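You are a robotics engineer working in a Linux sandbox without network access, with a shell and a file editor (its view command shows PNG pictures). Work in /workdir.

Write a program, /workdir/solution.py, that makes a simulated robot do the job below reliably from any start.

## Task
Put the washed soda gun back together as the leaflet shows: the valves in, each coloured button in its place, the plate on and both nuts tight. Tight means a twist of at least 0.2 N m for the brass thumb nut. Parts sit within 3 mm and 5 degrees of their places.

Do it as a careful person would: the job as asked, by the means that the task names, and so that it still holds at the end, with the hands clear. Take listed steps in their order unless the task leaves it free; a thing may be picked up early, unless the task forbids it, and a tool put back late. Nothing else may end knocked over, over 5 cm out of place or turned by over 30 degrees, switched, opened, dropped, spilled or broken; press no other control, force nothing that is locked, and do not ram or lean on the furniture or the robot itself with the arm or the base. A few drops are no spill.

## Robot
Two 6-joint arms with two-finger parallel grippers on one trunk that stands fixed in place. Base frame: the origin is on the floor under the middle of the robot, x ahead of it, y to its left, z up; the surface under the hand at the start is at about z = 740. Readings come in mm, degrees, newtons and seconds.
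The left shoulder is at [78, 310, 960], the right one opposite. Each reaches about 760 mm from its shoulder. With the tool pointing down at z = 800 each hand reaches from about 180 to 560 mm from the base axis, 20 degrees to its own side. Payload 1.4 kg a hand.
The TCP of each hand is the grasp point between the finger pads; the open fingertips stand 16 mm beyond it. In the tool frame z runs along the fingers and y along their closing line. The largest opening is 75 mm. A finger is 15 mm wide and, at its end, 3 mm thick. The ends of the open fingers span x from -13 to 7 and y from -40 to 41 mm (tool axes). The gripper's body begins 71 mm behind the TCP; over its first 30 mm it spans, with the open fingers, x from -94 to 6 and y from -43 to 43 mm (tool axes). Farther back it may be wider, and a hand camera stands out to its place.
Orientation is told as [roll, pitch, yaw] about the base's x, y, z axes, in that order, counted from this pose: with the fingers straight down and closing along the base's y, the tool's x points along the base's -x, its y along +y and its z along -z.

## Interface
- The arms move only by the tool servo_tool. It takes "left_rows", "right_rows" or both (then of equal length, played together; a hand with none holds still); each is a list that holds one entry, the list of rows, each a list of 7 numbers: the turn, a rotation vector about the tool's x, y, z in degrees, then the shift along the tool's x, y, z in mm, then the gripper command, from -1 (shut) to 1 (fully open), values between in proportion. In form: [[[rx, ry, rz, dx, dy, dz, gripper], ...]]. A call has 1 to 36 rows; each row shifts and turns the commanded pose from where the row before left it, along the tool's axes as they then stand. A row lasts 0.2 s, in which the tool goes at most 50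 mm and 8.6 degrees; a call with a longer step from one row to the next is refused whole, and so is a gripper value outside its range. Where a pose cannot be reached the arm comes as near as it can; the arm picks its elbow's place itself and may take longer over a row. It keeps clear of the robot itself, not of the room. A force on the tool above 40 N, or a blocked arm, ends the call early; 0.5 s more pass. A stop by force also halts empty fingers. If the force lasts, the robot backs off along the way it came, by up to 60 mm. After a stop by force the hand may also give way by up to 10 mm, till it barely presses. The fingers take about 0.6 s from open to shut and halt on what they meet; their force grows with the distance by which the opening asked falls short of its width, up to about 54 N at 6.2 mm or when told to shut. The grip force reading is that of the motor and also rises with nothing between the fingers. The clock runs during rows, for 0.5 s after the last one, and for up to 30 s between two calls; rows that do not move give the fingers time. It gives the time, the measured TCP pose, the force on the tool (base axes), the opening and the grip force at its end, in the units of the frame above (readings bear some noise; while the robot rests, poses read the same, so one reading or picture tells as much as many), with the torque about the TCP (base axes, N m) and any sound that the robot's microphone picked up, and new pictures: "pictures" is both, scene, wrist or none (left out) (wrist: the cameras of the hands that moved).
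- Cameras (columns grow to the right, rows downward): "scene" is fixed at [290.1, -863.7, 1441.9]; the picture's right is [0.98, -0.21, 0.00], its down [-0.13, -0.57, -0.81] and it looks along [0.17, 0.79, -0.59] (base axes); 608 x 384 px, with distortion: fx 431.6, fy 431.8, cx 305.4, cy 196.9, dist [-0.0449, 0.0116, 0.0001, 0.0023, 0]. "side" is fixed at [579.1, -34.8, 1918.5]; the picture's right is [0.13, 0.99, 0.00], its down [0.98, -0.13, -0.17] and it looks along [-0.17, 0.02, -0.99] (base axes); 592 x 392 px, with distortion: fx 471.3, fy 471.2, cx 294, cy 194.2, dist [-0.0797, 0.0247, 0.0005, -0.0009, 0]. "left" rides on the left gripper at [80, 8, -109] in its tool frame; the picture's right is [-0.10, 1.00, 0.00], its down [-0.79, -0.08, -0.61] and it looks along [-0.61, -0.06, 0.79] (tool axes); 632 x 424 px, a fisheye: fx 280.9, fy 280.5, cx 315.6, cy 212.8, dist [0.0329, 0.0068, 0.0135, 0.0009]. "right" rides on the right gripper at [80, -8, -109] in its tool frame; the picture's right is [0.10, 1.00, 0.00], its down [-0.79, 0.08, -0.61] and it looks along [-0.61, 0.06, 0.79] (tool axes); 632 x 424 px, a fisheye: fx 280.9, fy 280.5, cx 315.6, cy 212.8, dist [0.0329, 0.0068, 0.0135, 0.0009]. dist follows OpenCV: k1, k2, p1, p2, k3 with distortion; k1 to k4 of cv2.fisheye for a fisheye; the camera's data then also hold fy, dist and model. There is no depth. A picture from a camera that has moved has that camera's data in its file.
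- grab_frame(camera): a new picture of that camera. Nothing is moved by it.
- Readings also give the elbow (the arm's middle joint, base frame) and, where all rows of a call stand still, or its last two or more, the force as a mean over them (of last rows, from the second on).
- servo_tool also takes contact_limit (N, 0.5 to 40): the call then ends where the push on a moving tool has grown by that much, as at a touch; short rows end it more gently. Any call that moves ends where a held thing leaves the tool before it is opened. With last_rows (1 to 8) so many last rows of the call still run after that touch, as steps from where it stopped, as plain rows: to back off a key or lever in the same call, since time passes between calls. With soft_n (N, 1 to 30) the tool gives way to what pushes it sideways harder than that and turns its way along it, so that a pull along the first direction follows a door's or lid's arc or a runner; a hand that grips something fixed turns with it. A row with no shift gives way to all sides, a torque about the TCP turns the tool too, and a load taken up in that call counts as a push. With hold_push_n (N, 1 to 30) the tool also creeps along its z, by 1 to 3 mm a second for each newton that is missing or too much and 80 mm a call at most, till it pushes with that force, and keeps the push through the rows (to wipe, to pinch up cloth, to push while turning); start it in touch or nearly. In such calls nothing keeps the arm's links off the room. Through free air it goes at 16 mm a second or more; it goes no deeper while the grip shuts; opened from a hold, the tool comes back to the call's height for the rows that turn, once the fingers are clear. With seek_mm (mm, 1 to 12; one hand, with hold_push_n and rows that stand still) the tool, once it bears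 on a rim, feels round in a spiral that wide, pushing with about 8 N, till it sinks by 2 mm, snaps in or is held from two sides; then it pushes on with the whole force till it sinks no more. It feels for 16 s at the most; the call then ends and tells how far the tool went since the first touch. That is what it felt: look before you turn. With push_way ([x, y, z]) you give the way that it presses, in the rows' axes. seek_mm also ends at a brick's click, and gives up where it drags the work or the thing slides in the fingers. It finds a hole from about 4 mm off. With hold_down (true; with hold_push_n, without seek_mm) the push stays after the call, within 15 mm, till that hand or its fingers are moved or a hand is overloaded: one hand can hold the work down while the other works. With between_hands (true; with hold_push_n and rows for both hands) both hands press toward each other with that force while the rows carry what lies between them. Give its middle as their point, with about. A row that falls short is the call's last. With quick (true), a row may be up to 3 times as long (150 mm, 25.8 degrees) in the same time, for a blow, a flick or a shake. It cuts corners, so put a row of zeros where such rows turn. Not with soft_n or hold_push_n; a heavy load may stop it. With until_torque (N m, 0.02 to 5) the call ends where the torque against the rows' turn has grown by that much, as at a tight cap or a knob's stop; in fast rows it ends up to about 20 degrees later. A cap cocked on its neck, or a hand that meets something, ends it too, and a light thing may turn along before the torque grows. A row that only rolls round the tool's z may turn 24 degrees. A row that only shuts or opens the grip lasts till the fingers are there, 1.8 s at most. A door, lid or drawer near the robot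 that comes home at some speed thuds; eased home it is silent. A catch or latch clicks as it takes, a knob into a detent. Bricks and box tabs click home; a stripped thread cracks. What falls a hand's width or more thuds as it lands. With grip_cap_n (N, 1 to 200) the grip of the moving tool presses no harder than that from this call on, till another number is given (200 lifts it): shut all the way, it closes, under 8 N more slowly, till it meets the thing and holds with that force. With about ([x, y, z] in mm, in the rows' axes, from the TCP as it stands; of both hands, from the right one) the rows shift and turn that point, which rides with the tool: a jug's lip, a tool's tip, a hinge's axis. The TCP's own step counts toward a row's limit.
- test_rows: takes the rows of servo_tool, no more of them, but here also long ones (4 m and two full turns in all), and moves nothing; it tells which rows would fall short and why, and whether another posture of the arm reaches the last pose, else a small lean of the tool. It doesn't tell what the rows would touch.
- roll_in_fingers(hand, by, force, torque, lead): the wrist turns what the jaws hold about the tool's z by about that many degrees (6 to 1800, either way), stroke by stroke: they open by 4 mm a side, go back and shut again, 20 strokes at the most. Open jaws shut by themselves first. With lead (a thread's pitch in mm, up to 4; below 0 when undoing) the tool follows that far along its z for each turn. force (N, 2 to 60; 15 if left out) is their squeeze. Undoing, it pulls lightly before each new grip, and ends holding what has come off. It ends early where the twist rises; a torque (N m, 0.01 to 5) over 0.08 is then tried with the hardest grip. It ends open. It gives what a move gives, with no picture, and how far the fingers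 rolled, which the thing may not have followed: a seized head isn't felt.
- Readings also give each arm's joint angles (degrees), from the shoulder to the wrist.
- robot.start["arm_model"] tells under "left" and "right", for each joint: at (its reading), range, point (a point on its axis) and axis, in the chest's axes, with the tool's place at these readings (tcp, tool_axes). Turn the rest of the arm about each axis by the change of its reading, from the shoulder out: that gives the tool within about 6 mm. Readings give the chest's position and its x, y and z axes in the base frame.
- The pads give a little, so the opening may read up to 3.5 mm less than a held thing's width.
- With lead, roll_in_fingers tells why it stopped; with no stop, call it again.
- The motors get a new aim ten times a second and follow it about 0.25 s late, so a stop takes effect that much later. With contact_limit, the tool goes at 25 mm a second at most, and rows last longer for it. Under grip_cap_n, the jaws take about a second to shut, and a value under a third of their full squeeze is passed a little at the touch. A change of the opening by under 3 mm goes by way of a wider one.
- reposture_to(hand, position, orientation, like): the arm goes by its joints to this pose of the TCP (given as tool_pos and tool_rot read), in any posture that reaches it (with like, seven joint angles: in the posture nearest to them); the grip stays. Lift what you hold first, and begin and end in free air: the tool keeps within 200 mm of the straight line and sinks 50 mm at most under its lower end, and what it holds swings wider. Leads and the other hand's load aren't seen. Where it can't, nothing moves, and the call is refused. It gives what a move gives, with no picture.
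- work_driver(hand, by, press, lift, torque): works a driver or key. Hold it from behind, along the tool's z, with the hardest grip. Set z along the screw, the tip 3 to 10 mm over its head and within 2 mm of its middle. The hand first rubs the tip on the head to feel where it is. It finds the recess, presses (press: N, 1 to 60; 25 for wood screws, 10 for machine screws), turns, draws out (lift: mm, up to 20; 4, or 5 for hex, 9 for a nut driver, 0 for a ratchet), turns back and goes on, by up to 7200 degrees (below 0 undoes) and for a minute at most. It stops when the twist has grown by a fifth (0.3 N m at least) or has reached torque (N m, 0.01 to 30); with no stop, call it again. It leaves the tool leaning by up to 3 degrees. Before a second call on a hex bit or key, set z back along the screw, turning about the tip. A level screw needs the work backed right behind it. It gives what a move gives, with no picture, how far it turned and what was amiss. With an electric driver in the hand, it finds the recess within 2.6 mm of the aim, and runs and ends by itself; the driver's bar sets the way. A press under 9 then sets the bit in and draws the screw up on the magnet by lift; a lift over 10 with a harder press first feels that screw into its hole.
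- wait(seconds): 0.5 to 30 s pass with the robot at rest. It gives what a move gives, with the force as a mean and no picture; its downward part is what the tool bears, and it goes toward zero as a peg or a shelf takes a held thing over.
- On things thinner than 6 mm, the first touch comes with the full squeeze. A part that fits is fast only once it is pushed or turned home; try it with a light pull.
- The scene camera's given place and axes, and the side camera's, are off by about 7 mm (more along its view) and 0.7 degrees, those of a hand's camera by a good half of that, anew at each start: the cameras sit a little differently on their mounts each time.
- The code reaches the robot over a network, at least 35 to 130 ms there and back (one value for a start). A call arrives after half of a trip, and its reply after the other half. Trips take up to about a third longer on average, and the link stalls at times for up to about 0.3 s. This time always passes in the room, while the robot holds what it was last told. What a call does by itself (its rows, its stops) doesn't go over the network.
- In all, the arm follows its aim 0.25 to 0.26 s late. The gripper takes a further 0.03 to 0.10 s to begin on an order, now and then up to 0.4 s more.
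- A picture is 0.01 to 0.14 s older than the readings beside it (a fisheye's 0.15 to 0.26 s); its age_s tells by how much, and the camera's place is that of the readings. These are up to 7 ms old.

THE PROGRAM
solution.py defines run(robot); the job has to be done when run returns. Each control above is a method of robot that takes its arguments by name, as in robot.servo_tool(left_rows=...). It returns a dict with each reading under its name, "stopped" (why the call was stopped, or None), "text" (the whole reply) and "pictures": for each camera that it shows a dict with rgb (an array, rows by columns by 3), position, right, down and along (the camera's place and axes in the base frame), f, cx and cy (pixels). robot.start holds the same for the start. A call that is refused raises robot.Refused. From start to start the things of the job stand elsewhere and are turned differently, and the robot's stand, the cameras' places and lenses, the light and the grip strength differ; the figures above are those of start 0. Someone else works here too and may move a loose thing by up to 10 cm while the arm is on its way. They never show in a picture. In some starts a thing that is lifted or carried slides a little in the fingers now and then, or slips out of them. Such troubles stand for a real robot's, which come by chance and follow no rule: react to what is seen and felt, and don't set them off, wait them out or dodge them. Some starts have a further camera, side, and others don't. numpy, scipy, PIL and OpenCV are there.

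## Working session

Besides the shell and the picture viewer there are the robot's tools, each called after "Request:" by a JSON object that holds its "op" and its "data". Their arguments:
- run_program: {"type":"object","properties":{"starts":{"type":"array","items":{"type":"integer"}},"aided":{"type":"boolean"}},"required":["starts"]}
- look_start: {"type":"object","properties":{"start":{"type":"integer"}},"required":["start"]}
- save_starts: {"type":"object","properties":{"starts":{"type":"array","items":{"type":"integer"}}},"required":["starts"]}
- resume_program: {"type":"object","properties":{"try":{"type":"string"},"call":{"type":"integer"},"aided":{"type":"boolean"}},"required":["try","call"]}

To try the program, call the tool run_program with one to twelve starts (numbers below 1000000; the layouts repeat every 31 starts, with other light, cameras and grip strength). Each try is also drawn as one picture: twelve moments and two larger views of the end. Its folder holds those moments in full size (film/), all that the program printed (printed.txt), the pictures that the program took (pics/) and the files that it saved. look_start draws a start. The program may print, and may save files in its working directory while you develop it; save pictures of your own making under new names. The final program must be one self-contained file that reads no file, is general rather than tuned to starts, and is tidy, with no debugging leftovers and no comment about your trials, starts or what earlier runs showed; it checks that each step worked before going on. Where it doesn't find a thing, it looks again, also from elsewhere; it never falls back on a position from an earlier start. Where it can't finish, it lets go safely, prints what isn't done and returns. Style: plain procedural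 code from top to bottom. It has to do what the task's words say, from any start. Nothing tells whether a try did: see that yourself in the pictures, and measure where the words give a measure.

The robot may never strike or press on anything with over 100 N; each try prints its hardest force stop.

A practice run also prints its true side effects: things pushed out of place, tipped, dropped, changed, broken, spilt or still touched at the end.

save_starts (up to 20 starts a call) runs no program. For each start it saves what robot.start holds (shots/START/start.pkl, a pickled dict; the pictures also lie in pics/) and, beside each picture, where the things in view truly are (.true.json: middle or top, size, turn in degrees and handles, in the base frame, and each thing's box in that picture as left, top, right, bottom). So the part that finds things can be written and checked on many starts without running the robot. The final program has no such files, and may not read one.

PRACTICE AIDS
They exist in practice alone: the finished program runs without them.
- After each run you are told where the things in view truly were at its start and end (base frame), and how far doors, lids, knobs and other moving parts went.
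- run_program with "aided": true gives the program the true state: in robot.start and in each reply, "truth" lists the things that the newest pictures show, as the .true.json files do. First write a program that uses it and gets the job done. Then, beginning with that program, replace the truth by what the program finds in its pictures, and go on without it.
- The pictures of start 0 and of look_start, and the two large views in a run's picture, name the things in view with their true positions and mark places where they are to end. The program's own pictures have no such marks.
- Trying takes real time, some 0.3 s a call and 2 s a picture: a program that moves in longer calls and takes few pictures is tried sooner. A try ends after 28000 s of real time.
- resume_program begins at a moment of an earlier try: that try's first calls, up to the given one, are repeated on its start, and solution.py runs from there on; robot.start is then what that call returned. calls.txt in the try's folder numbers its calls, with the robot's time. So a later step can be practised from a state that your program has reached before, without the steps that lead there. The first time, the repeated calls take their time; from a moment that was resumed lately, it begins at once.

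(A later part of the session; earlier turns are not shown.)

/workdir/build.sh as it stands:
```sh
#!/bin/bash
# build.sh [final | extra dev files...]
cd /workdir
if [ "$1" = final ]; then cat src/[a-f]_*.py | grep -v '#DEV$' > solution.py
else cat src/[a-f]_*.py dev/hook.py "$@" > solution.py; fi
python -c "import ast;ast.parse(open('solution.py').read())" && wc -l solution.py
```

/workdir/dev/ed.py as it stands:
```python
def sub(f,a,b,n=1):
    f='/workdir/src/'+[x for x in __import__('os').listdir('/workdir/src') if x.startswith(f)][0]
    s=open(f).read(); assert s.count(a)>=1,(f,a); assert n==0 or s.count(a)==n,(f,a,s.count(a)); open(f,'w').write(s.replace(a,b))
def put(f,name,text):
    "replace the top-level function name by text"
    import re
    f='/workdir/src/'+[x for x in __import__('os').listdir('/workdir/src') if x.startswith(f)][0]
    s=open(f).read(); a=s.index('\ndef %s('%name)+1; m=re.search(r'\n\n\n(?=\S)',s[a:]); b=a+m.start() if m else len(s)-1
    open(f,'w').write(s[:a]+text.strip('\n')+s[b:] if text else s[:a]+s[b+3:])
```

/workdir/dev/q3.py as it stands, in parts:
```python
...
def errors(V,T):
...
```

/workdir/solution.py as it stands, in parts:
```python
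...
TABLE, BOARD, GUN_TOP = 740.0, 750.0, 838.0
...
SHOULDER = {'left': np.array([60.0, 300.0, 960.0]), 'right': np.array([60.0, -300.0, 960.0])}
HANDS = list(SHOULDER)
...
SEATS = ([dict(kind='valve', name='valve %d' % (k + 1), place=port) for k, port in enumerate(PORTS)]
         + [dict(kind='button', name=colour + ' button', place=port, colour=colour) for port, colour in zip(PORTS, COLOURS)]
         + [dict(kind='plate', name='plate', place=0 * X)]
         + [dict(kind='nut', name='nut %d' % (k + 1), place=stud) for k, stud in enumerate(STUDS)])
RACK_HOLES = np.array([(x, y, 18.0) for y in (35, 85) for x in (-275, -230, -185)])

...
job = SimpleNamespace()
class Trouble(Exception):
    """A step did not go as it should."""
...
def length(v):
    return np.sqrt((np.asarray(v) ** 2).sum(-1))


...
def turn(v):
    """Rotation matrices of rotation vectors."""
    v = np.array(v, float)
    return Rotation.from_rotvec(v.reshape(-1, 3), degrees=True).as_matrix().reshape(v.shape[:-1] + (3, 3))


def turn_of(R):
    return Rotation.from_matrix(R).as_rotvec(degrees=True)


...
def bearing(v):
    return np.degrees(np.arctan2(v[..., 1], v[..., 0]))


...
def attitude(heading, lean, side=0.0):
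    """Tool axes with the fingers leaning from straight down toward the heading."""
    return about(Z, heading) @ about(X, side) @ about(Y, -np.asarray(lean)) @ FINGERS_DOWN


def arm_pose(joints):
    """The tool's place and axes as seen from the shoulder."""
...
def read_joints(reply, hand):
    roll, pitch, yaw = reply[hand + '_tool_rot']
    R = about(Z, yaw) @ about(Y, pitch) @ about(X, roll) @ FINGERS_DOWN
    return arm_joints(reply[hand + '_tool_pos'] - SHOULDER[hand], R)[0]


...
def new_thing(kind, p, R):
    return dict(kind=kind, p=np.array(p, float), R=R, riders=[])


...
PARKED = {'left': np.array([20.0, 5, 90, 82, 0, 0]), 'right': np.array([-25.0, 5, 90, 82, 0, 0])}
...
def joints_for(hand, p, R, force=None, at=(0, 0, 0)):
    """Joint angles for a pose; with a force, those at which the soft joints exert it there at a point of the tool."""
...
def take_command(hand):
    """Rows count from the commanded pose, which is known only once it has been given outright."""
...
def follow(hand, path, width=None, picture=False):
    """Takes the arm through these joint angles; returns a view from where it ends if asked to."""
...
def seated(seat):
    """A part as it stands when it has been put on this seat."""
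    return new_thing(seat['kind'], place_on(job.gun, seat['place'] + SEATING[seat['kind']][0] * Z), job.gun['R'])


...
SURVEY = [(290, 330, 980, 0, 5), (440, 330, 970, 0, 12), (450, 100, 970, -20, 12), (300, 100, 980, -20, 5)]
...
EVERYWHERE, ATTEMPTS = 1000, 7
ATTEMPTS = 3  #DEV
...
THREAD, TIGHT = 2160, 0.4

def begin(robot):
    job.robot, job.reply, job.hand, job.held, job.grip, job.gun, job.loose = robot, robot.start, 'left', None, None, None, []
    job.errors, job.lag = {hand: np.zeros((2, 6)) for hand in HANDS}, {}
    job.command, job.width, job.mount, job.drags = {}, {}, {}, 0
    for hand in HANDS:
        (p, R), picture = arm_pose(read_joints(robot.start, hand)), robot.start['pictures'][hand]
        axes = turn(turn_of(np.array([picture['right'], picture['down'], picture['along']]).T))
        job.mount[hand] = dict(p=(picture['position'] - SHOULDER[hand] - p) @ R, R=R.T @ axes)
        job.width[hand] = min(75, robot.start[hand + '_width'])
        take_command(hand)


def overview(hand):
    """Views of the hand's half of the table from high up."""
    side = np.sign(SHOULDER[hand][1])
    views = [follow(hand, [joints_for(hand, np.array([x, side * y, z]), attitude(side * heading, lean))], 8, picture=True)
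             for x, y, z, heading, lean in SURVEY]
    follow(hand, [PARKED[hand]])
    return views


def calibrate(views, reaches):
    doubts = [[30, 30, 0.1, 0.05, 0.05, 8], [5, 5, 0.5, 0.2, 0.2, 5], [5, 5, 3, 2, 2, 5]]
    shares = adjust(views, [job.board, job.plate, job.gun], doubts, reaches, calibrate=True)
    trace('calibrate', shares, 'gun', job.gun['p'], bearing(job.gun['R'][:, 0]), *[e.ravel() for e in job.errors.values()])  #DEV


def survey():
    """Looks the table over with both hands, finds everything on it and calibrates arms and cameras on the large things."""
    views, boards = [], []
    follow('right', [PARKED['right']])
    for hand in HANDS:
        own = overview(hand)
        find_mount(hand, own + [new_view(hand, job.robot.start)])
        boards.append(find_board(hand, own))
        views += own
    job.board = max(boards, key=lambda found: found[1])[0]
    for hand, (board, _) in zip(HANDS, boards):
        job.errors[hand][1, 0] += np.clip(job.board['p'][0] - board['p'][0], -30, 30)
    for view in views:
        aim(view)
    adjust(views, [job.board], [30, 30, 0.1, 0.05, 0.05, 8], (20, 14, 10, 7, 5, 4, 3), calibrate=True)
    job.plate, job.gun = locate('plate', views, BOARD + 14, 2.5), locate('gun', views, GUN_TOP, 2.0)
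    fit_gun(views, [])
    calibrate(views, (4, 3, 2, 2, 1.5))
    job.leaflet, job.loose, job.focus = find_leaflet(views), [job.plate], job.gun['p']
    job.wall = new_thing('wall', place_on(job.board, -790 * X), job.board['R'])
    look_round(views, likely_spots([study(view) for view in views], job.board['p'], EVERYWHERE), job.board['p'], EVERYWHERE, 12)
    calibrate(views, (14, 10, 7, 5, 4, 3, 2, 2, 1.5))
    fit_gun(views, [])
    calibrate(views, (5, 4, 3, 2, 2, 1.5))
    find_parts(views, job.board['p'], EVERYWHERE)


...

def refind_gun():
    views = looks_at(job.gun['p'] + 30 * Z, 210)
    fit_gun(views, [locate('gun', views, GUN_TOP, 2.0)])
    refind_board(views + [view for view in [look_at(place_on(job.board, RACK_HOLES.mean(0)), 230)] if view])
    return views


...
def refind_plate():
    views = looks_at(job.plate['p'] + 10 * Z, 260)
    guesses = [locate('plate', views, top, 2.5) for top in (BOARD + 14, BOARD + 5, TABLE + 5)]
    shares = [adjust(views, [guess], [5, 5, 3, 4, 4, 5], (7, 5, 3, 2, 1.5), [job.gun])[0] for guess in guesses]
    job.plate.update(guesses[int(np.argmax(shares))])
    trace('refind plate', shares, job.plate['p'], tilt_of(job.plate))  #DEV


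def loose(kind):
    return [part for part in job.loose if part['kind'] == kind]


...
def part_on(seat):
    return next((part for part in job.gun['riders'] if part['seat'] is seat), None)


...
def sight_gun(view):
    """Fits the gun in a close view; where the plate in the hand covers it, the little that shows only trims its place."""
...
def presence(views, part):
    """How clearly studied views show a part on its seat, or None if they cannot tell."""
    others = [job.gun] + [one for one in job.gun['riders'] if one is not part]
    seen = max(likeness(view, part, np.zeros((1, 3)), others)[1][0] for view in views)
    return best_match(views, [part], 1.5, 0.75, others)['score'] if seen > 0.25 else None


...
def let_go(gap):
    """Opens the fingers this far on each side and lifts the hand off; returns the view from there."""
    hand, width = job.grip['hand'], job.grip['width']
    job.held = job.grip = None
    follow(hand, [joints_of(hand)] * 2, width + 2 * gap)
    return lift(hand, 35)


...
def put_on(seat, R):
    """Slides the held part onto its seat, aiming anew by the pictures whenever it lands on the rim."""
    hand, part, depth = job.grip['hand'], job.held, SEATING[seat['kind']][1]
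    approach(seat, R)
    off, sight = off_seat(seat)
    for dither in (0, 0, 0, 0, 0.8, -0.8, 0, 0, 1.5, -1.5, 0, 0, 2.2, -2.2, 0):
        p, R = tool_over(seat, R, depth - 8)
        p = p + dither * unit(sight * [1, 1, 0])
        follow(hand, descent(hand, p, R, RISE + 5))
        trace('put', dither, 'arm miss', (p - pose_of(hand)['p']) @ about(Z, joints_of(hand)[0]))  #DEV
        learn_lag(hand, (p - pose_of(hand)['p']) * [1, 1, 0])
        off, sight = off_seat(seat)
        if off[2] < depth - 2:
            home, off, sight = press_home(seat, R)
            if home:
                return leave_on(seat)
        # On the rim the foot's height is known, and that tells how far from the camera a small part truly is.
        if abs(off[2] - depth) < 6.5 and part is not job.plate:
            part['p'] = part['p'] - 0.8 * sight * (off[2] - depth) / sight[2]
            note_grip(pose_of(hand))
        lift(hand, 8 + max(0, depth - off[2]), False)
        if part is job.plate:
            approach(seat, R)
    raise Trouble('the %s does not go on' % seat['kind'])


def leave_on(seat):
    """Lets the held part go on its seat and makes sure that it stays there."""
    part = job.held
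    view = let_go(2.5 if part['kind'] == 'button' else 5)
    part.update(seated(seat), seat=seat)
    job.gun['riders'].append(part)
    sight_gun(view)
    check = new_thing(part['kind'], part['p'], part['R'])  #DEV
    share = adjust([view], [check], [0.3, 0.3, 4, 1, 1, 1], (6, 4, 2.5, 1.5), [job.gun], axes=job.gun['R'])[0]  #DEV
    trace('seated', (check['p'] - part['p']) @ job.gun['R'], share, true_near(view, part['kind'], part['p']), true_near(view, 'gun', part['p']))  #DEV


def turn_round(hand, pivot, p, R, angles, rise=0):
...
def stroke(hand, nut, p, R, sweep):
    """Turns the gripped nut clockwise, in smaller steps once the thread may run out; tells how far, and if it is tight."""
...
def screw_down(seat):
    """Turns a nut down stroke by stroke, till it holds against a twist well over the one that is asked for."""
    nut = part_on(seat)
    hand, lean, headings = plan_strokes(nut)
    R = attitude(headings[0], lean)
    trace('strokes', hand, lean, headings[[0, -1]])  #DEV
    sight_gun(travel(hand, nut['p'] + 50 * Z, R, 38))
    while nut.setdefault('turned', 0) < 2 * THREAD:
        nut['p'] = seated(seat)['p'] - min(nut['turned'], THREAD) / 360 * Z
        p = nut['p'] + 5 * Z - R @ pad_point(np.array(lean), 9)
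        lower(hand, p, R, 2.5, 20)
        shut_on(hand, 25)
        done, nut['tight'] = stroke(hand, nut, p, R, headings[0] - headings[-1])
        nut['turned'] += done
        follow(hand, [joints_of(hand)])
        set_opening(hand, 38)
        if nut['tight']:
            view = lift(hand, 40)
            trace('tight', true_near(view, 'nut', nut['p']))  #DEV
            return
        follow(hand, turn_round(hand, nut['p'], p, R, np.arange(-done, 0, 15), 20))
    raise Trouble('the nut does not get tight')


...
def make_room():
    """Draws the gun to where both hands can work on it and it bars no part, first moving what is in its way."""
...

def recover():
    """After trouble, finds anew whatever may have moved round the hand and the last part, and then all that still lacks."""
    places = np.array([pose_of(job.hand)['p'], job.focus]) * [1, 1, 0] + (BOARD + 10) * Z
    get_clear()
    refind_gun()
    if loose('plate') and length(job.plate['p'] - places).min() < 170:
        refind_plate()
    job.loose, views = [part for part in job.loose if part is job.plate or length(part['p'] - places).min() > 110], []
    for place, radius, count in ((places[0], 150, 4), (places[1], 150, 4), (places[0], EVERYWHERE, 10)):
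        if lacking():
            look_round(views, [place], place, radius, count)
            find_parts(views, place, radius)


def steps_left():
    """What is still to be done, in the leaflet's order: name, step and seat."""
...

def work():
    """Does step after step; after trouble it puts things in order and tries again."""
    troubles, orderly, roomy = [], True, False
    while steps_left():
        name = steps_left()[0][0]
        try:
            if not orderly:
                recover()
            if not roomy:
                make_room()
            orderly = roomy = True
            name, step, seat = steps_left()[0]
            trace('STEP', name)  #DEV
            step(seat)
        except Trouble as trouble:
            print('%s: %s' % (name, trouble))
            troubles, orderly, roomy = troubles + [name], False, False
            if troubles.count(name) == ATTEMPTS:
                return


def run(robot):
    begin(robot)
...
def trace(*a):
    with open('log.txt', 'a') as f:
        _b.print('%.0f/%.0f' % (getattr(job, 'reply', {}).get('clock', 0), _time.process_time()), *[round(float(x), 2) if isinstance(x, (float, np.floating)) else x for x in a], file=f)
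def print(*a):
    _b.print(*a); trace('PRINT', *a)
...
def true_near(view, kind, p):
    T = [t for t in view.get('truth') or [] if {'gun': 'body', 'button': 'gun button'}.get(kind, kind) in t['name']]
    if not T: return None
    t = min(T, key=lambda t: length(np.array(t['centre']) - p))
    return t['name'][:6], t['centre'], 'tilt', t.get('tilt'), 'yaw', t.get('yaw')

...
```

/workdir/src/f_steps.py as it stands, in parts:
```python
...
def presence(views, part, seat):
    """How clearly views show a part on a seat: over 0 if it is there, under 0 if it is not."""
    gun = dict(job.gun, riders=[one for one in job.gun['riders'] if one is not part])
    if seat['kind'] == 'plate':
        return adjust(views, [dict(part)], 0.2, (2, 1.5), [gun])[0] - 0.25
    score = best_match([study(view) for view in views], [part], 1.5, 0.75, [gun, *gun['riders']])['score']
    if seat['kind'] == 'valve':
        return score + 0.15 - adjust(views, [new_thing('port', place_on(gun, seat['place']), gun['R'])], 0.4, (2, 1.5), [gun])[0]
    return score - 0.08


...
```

```bash
cd /workdir/dev && python - <<'EOF'
from ed import *
sub('f',"(2, 1.5), [gun])[0] - 0.25","(2, 1.5), [gun])[0] - 0.5")
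put('f','leave_on','''
def leave_on(seat):
    """Lets the held part go on its seat and makes sure that it stays there."""
    part = job.held
    part.update(seated(seat), seat=seat)
    job.gun['riders'].append(part)
    view = let_go(2.5 if part['kind'] == 'button' else 5)
    sight_gun(view)
    trace('seated', presence([view], part, seat), true_near(view, part['kind'], part['p']), true_near(view, 'gun', part['p']))  #DEV
    if presence([view], part, seat) < 0:
        raise Trouble('the %s does not show on its seat' % part['kind'])
''')
sub('f','''def recover():''','''def covered(seat):
    """Tells whether what has been put on since keeps the part on this seat in its place."""
    later = [part['seat'] for part in job.gun['riders'] if SEAT_ORDER.index(part['kind']) > SEAT_ORDER.index(seat['kind'])]
    return part_on(seat).get('tight') or any(one['kind'] != 'button' or (one['place'] == seat['place']).all() for one in later)


def review_seats(views):
    """Corrects what is taken to be on the gun: a part may have come off, and one thought lost may be on after all."""
    for seat in SEATS:
        part = part_on(seat)
        if part and not covered(seat) and presence(views, part, seat) < 0:
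            trace('OFF', seat['name'])  #DEV
            job.gun['riders'] = [one for one in job.gun['riders'] if one is not part]
            job.loose += [part] * (part is job.plate)
    seat = next((seat for seat in SEATS if not part_on(seat)), None)
    if seat and presence(views, seated(seat), seat) > (0.1 if seat['kind'] == 'plate' else 0.25):
        trace('ADOPT', seat['name'])  #DEV
        part = job.plate if seat['kind'] == 'plate' else {}
        part.update(seated(seat), seat=seat)
        job.gun['riders'].append(part)
        job.loose = [one for one in job.loose if length(one['p'] - part['p']) > 8]


def recover():''')
sub('f','''    refind_gun()
    if loose('plate') and''','''    review_seats(refind_gun())
    if loose('plate') and''')
sub('a','''RACK_HOLES =''','''SEAT_ORDER = ['valve', 'button', 'plate', 'nut']
RACK_HOLES =''')
sub('f','''for top in (BOARD + 14, BOARD + 5, TABLE + 5)]''','''for top in (BOARD + 14, BOARD + 5, TABLE + 5, GUN_TOP + 22)]''')
sub('f','''    if loose('plate') and length(job.plate['p'] - places).min() < 170:''','''    if loose('plate') and length((job.plate['p'] - places)[:, :2]).min() < 170:''')
sub('f','''length(part['p'] - places).min() > 110], []''','''length((part['p'] - places)[:, :2]).min() > 110], []''')
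# nut: an early stop must repeat
sub('f','''        done, nut['tight'] = stroke(hand, nut, p, R, headings[0] - headings[-1])
        nut['turned'] += done
''','''        done, held_fast = stroke(hand, nut, p, R, headings[0] - headings[-1])
        nut['turned'] += done
        # A stop before the thread can have run out counts only if the next stroke meets it at once as well.
        nut['tight'], nut['stopped'] = held_fast and (nut['turned'] > THREAD - 250 or nut.get('stopped') and done <= 40), held_fast
''')
# survey with checks
put('f','begin','''
def begin(robot):
    job.robot, job.reply, job.hand, job.held, job.grip, job.loose = robot, robot.start, 'left', None, None, []
    job.errors, job.lag = {hand: np.zeros((2, 6)) for hand in HANDS}, {}
    job.command, job.width, job.mount, job.drags, job.overviews = {}, {}, {}, 0, 0
    # Till they have been found, the large things are kept far under the floor.
    job.board, job.plate, job.gun, job.leaflet, job.wall = (new_thing(kind, -5000 * Z, np.eye(3))
                                                            for kind in ('board', 'plate', 'gun', 'leaflet', 'wall'))
    for hand in HANDS:
        (p, R), picture = arm_pose(read_joints(robot.start, hand)), robot.start['pictures'][hand]
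        axes = turn(turn_of(np.array([picture['right'], picture['down'], picture['along']]).T))
        job.mount[hand] = dict(p=(picture['position'] - SHOULDER[hand] - p) @ R, R=R.T @ axes)
        job.width[hand] = min(75, robot.start[hand + '_width'])
        take_command(hand)
''')
put('f','overview','''
def overview(hand):
    """Views of the hand's half of the table from high up, from somewhat elsewhere each time."""
    side, aside = np.sign(SHOULDER[hand][1]), (0, 1, -1)[job.overviews // 2 % 3]
    job.overviews += 1
    views = [follow(hand, [joints_for(hand, np.array([x, side * (y + 40 * aside), z]), attitude(side * (heading + 15 * aside), lean))],
                    8, picture=True) for x, y, z, heading, lean in SURVEY]
    follow(hand, [PARKED[hand]])
    return views
''')
sub('f','''    trace('calibrate', shares, 'gun', job.gun['p'], bearing(job.gun['R'][:, 0]), *[e.ravel() for e in job.errors.values()])  #DEV
''','''    trace('calibrate', shares, 'gun', job.gun['p'], bearing(job.gun['R'][:, 0]), *[e.ravel() for e in job.errors.values()])  #DEV
    return shares
''')
sub('f','''    calibrate(views, (4, 3, 2, 2, 1.5))
    job.leaflet''','''    if calibrate(views, (4, 3, 2, 2, 1.5)).min() < 0.3:
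        raise Trouble('board, plate and gun are not all in sight')
    job.leaflet''')
sub('f','''    views, boards = [], []
    follow('right', [PARKED['right']])
''','''    views, boards, job.overviews = [], [], job.overviews + job.overviews % 2
    for hand in HANDS:
        follow(hand, [PARKED[hand]])
''')
put('f','work','''
def work():
    """Does step after step; after trouble it puts things in order and tries again."""
    troubles, surveyed, orderly = [], False, False
    while steps_left():
        name = steps_left()[0][0] if surveyed else 'looking the table over'
        try:
            if not orderly:
                recover() if surveyed else survey()
                surveyed = True
                make_room()
                orderly = True
                continue
            name, step, seat = steps_left()[0]
            trace('STEP', name)  #DEV
            step(seat)
        except Trouble as trouble:
            print('%s: %s' % (name, trouble))
            troubles, orderly = troubles + [name], False
            if troubles.count(name) == ATTEMPTS:
                return
''')
sub('f','''    try:
        survey()
        work()
    except Trouble as trouble:
        print('while looking the table over: %s' % trouble)
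''','''    work()
''')
sub('f','''                recover() if surveyed else survey()
''','''                (recover if surveyed else survey)()
''')
EOF
cd .. && grep -h calibrate runs/030_start*/log.txt runs/029_start*/log.txt | awk 'NR%3==1' | cut -d']' -f1 | cut -d'[' -f2 | tr '\n' '|'; ./build.sh; python -m pyflakes solution.py 2>/dev/null | head; cd dev; (timeout 500 python p3.py $(seq 0 2 30) > /tmp/a.txt 2>&1 & timeout 500 python p3.py $(seq 1 2 30) > /tmp/b.txt 2>&1; wait; cat /tmp/a.txt /tmp/b.txt | sort -n | cut -c1-220)
```

```text
0.73 0.77 0.52|0.72 0.75 0.52|0.7  0.78 0.47|0.72 0.8  0.53|0.72 0.79 0.48|0.69 0.81 0.49|0.72 0.74 0.48|0.69 0.73 0.53|0.74 0.8  0.59|0.73 0.77 0.53|0.72 0.75 0.52|0.69 0.74 0.57|0.7  0.77 0.47|0.72 0.74 0.5 |0.72 0.8  0.52|0.75 0.78 0.57|0.72 0.79 0.48|0.68 0.81 0.5 |0.72 0.74 0.47|0.7  0.74 0.53|1991 solution.py
0 22s drags [(1, 100, 2)] gun [430.  31.] -120 relays 4 l10 r15 l15 l15 l20 r15 r20 l15 l15 l10 r15 r15 l10 l20 l15 
1 13s drags [(0, 130, 1)] gun [456. -46.] 66 relays 2 r10 r10 r15 l25 l25 r15 r10 r10 r15 r10 r15 l30 r25 r10 r20 
2 14s drags [(0, 30, 1), (1, 130, 3)] gun [442. 121.] -122 relays 4 l10 l10 l20 l25 l25 l25 l15 l25 l10 l30 r30 r25 l5 l10 r20 
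3 18s drags [(1, 190, 4)] gun [447.  47.] -154 relays 8 l15 l20 l10 l15 l30 l10 r25 r20 r15 r25 r20 r15 l10 r30 r15 
4 10s drags [(1, 220, 3)] gun [419.  -8.] -159 relays 4 r15 l15 l15 l15 l10 r15 r10 r10 r15 r15 l15 r20 l10 FAIL ('button', [707.0, -93.0, 748.0], 180, 0)
5 14s drags [(1, 120, 1)] gun [454. -76.] -123 relays 3 r15 r15 l30 l20 l25 l25 r15 r10 r10 r15 r10 r10 r20 r20 l30 
6 8s drags [(1, 190, 1)] gun [432.  17.] 170 relays 2 l15 l15 l25 l25 l30 l10 r15 r15 r10 r20 r15 r20 l10 r25 l10 
7 14s drags [(0, 160, 1)] gun [421.  -3.] 10 relays 2 l10 l10 r15 l15 l15 r10 r15 r15 r10 r15 r15 l15 r10 r20 
8 20s drags [(1, 140, 2)] gun [449. -53.] -127 relays 4 l25 l25 l25 r15 l20 l25 r15 r10 r10 r15 r20 l20 r25 r20 r10 
9 20s drags [(1, 190, 5)] gun [428.  32.] -134 relays 5 l15 l15 r15 r20 l10 r15 l10 l15 r10 r20 r15 r15 r25 r30 r10 
10 23s drags [(0, 130, 4)] gun [439.  24.] 7 relays 6 l10 l10 l20 r15 l20 l25 r15 l10 r20 r15 r20 r30 l15 r15 r25 
11 17s drags [(0, 180, 3)] gun [412.  27.] 46 relays 3 l10 l10 l20 l15 r15 l15 l10 r15 r20 l10 r15 r20 l5 r10 r25 
12 19s drags [(0, 140, 3)] gun [426. -12.] 10 relays 3 l10 r15 r15 l15 l15 l20 r10 r10 r15 r10 l15 r15 l15 r10 r20 
13 37s drags [(1, 199, 3)] gun [ 458. -199.] -113 relays 12 r20 r10 r10 r10 r10 r10 r10 r10 r10 r20 r10 r10 r15 r10 r10 
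14 17s drags [(1, 120, 2)] gun [426.  38.] -116 relays 2 l10 l10 l15 l15 l15 l20 l10 l10 r15 r20 r15 r15 l10 l20 r10 
15 15s drags [(1, 140, 3)] gun [449. -53.] -127 relays 3 l25 r15 r10 l20 l20 l20 r15 r10 l25 r15 r15 r30 r25 l20 r10 
16 15s drags [(1, 110, 0)] gun [425.  66.] -118 relays 0 l10 l10 l10 l20 l10 l10 r25 l10 l10 r25 r20 r15 r25 l25 l15 
17 12s drags [(1, 70, 0)] gun [450. -52.] -114 relays 2 r15 r15 l25 l20 l20 r30 r15 r15 r15 r20 r10 r10 r15 r20 r0 
18 15s drags [(1, 70, 2)] gun [444. -29.] -120 relays 2 r15 r15 l20 l20 l20 l25 r15 r15 r-25 r15 r15 r20 r15 l20 r10 
19 24s drags [(0, 80, 2), (0, 240, 5), (0, 160, 1)] gun [432. -34.] 5 relays 8 r10 l15 r15 l15 l20 l25 l10 r10 r15 l15 r10 l20 l20 r10 r20 
20 17s drags [(0, 150, 5)] gun [419.  -8.] 52 relays 6 l10 l10 r15 l25 l25 l30 r10 r10 r15 l15 r10 r15 l0 r10 l15 
21 21s drags [(1, 60, 1), (1, 140, 1), (0, 160, 5)] gun [ 457. -156.] -60 relays 16 l30 r20 r20 l30 r25 r10 r25 r10 r30 r10 r10 r20 r10 FAIL ('valve', [677.0, 72.0, 746.0], 83, 71) ('nut', [724.0, -44.0, 751.0], 0, 0)
22 15s drags [(1, 110, 4)] gun [421. -61.] -137 relays 4 r10 l20 r10 l15 l15 l20 r0 r10 l20 r10 r10 r10 r10 r15 r20 
23 11s drags [(0, 190, 2)] gun [424. -13.] 82 relays 2 r10 l10 l10 l20 l15 l15 l-5 r10 l10 r10 r15 r15 l15 r10 r20 
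24 22s drags [(0, 170, 3)] gun [430.  34.] -10 relays 5 l10 l10 l15 r30 l30 l30 r15 r20 l15 r15 r20 l15 l10 r15 r25 
25 14s drags [(0, 220, 2), (0, 40, 0)] gun [427. -22.] -2 relays 6 l10 l15 l15 l15 l15 l20 l10 r15 r15 r10 r15 r25 l15 r10 r20 
26 12s drags [(1, 100, 1)] gun [442.  32.] -121 relays 8 l15 l15 l15 l20 r15 r15 l15 r20 r15 r20 r25 l10 l10 r30 r10 
27 18s drags [(0, 180, 3)] gun [ 458. -164.] 47 relays 6 r25 r10 r10 r10 r10 r10 r10 r10 r0 r10 r10 r10 r10 r15 FAIL ('valve', [638.0, 87.0, 746.0], 83, 145)
28 21s drags [(1, 90, 1), (1, 30, 0)] gun [447. -33.] -104 relays 3 l20 l20 l25 l20 r30 l20 r15 r15 r10 r15 r15 l30 r20 r20 r15 
29 14s drags [(1, 199, 3), (0, 20, 0)] gun [438. -36.] 138 relays 4 l25 r10 l15 l25 l20 l15 r20 l20 l15 l25 l20 l15 l20 l30 l25 
30 13s drags [(1, 130, 4)] gun [474. -58.] -176 relays 4 l30 l30 r20 l30 l25 l20 l30 r15 r10 r20 r15 r15 r25 r25 l30 
```

```bash
cd /workdir; ls; wc -l src/*.py; cat build.sh; nproc
```

```text
__pycache__
build.sh
dev
lg
lst.py
mont.py
pics
runs
shots
solution.py
src
start0
v
   251 src/a_geometry.py
   304 src/b_vision.py
   218 src/c_parts.py
   214 src/d_motion.py
   283 src/e_plan.py
   688 src/f_steps.py
  1958 total
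#!/bin/bash
# build.sh [final | extra dev files...]
cd /workdir
if [ "$1" = final ]; then cat src/[a-f]_*.py | grep -v '#DEV$' > solution.py
else cat src/[a-f]_*.py dev/hook.py "$@" > solution.py; fi
python -c "import ast;ast.parse(open('solution.py').read())" && wc -l solution.py
2
```

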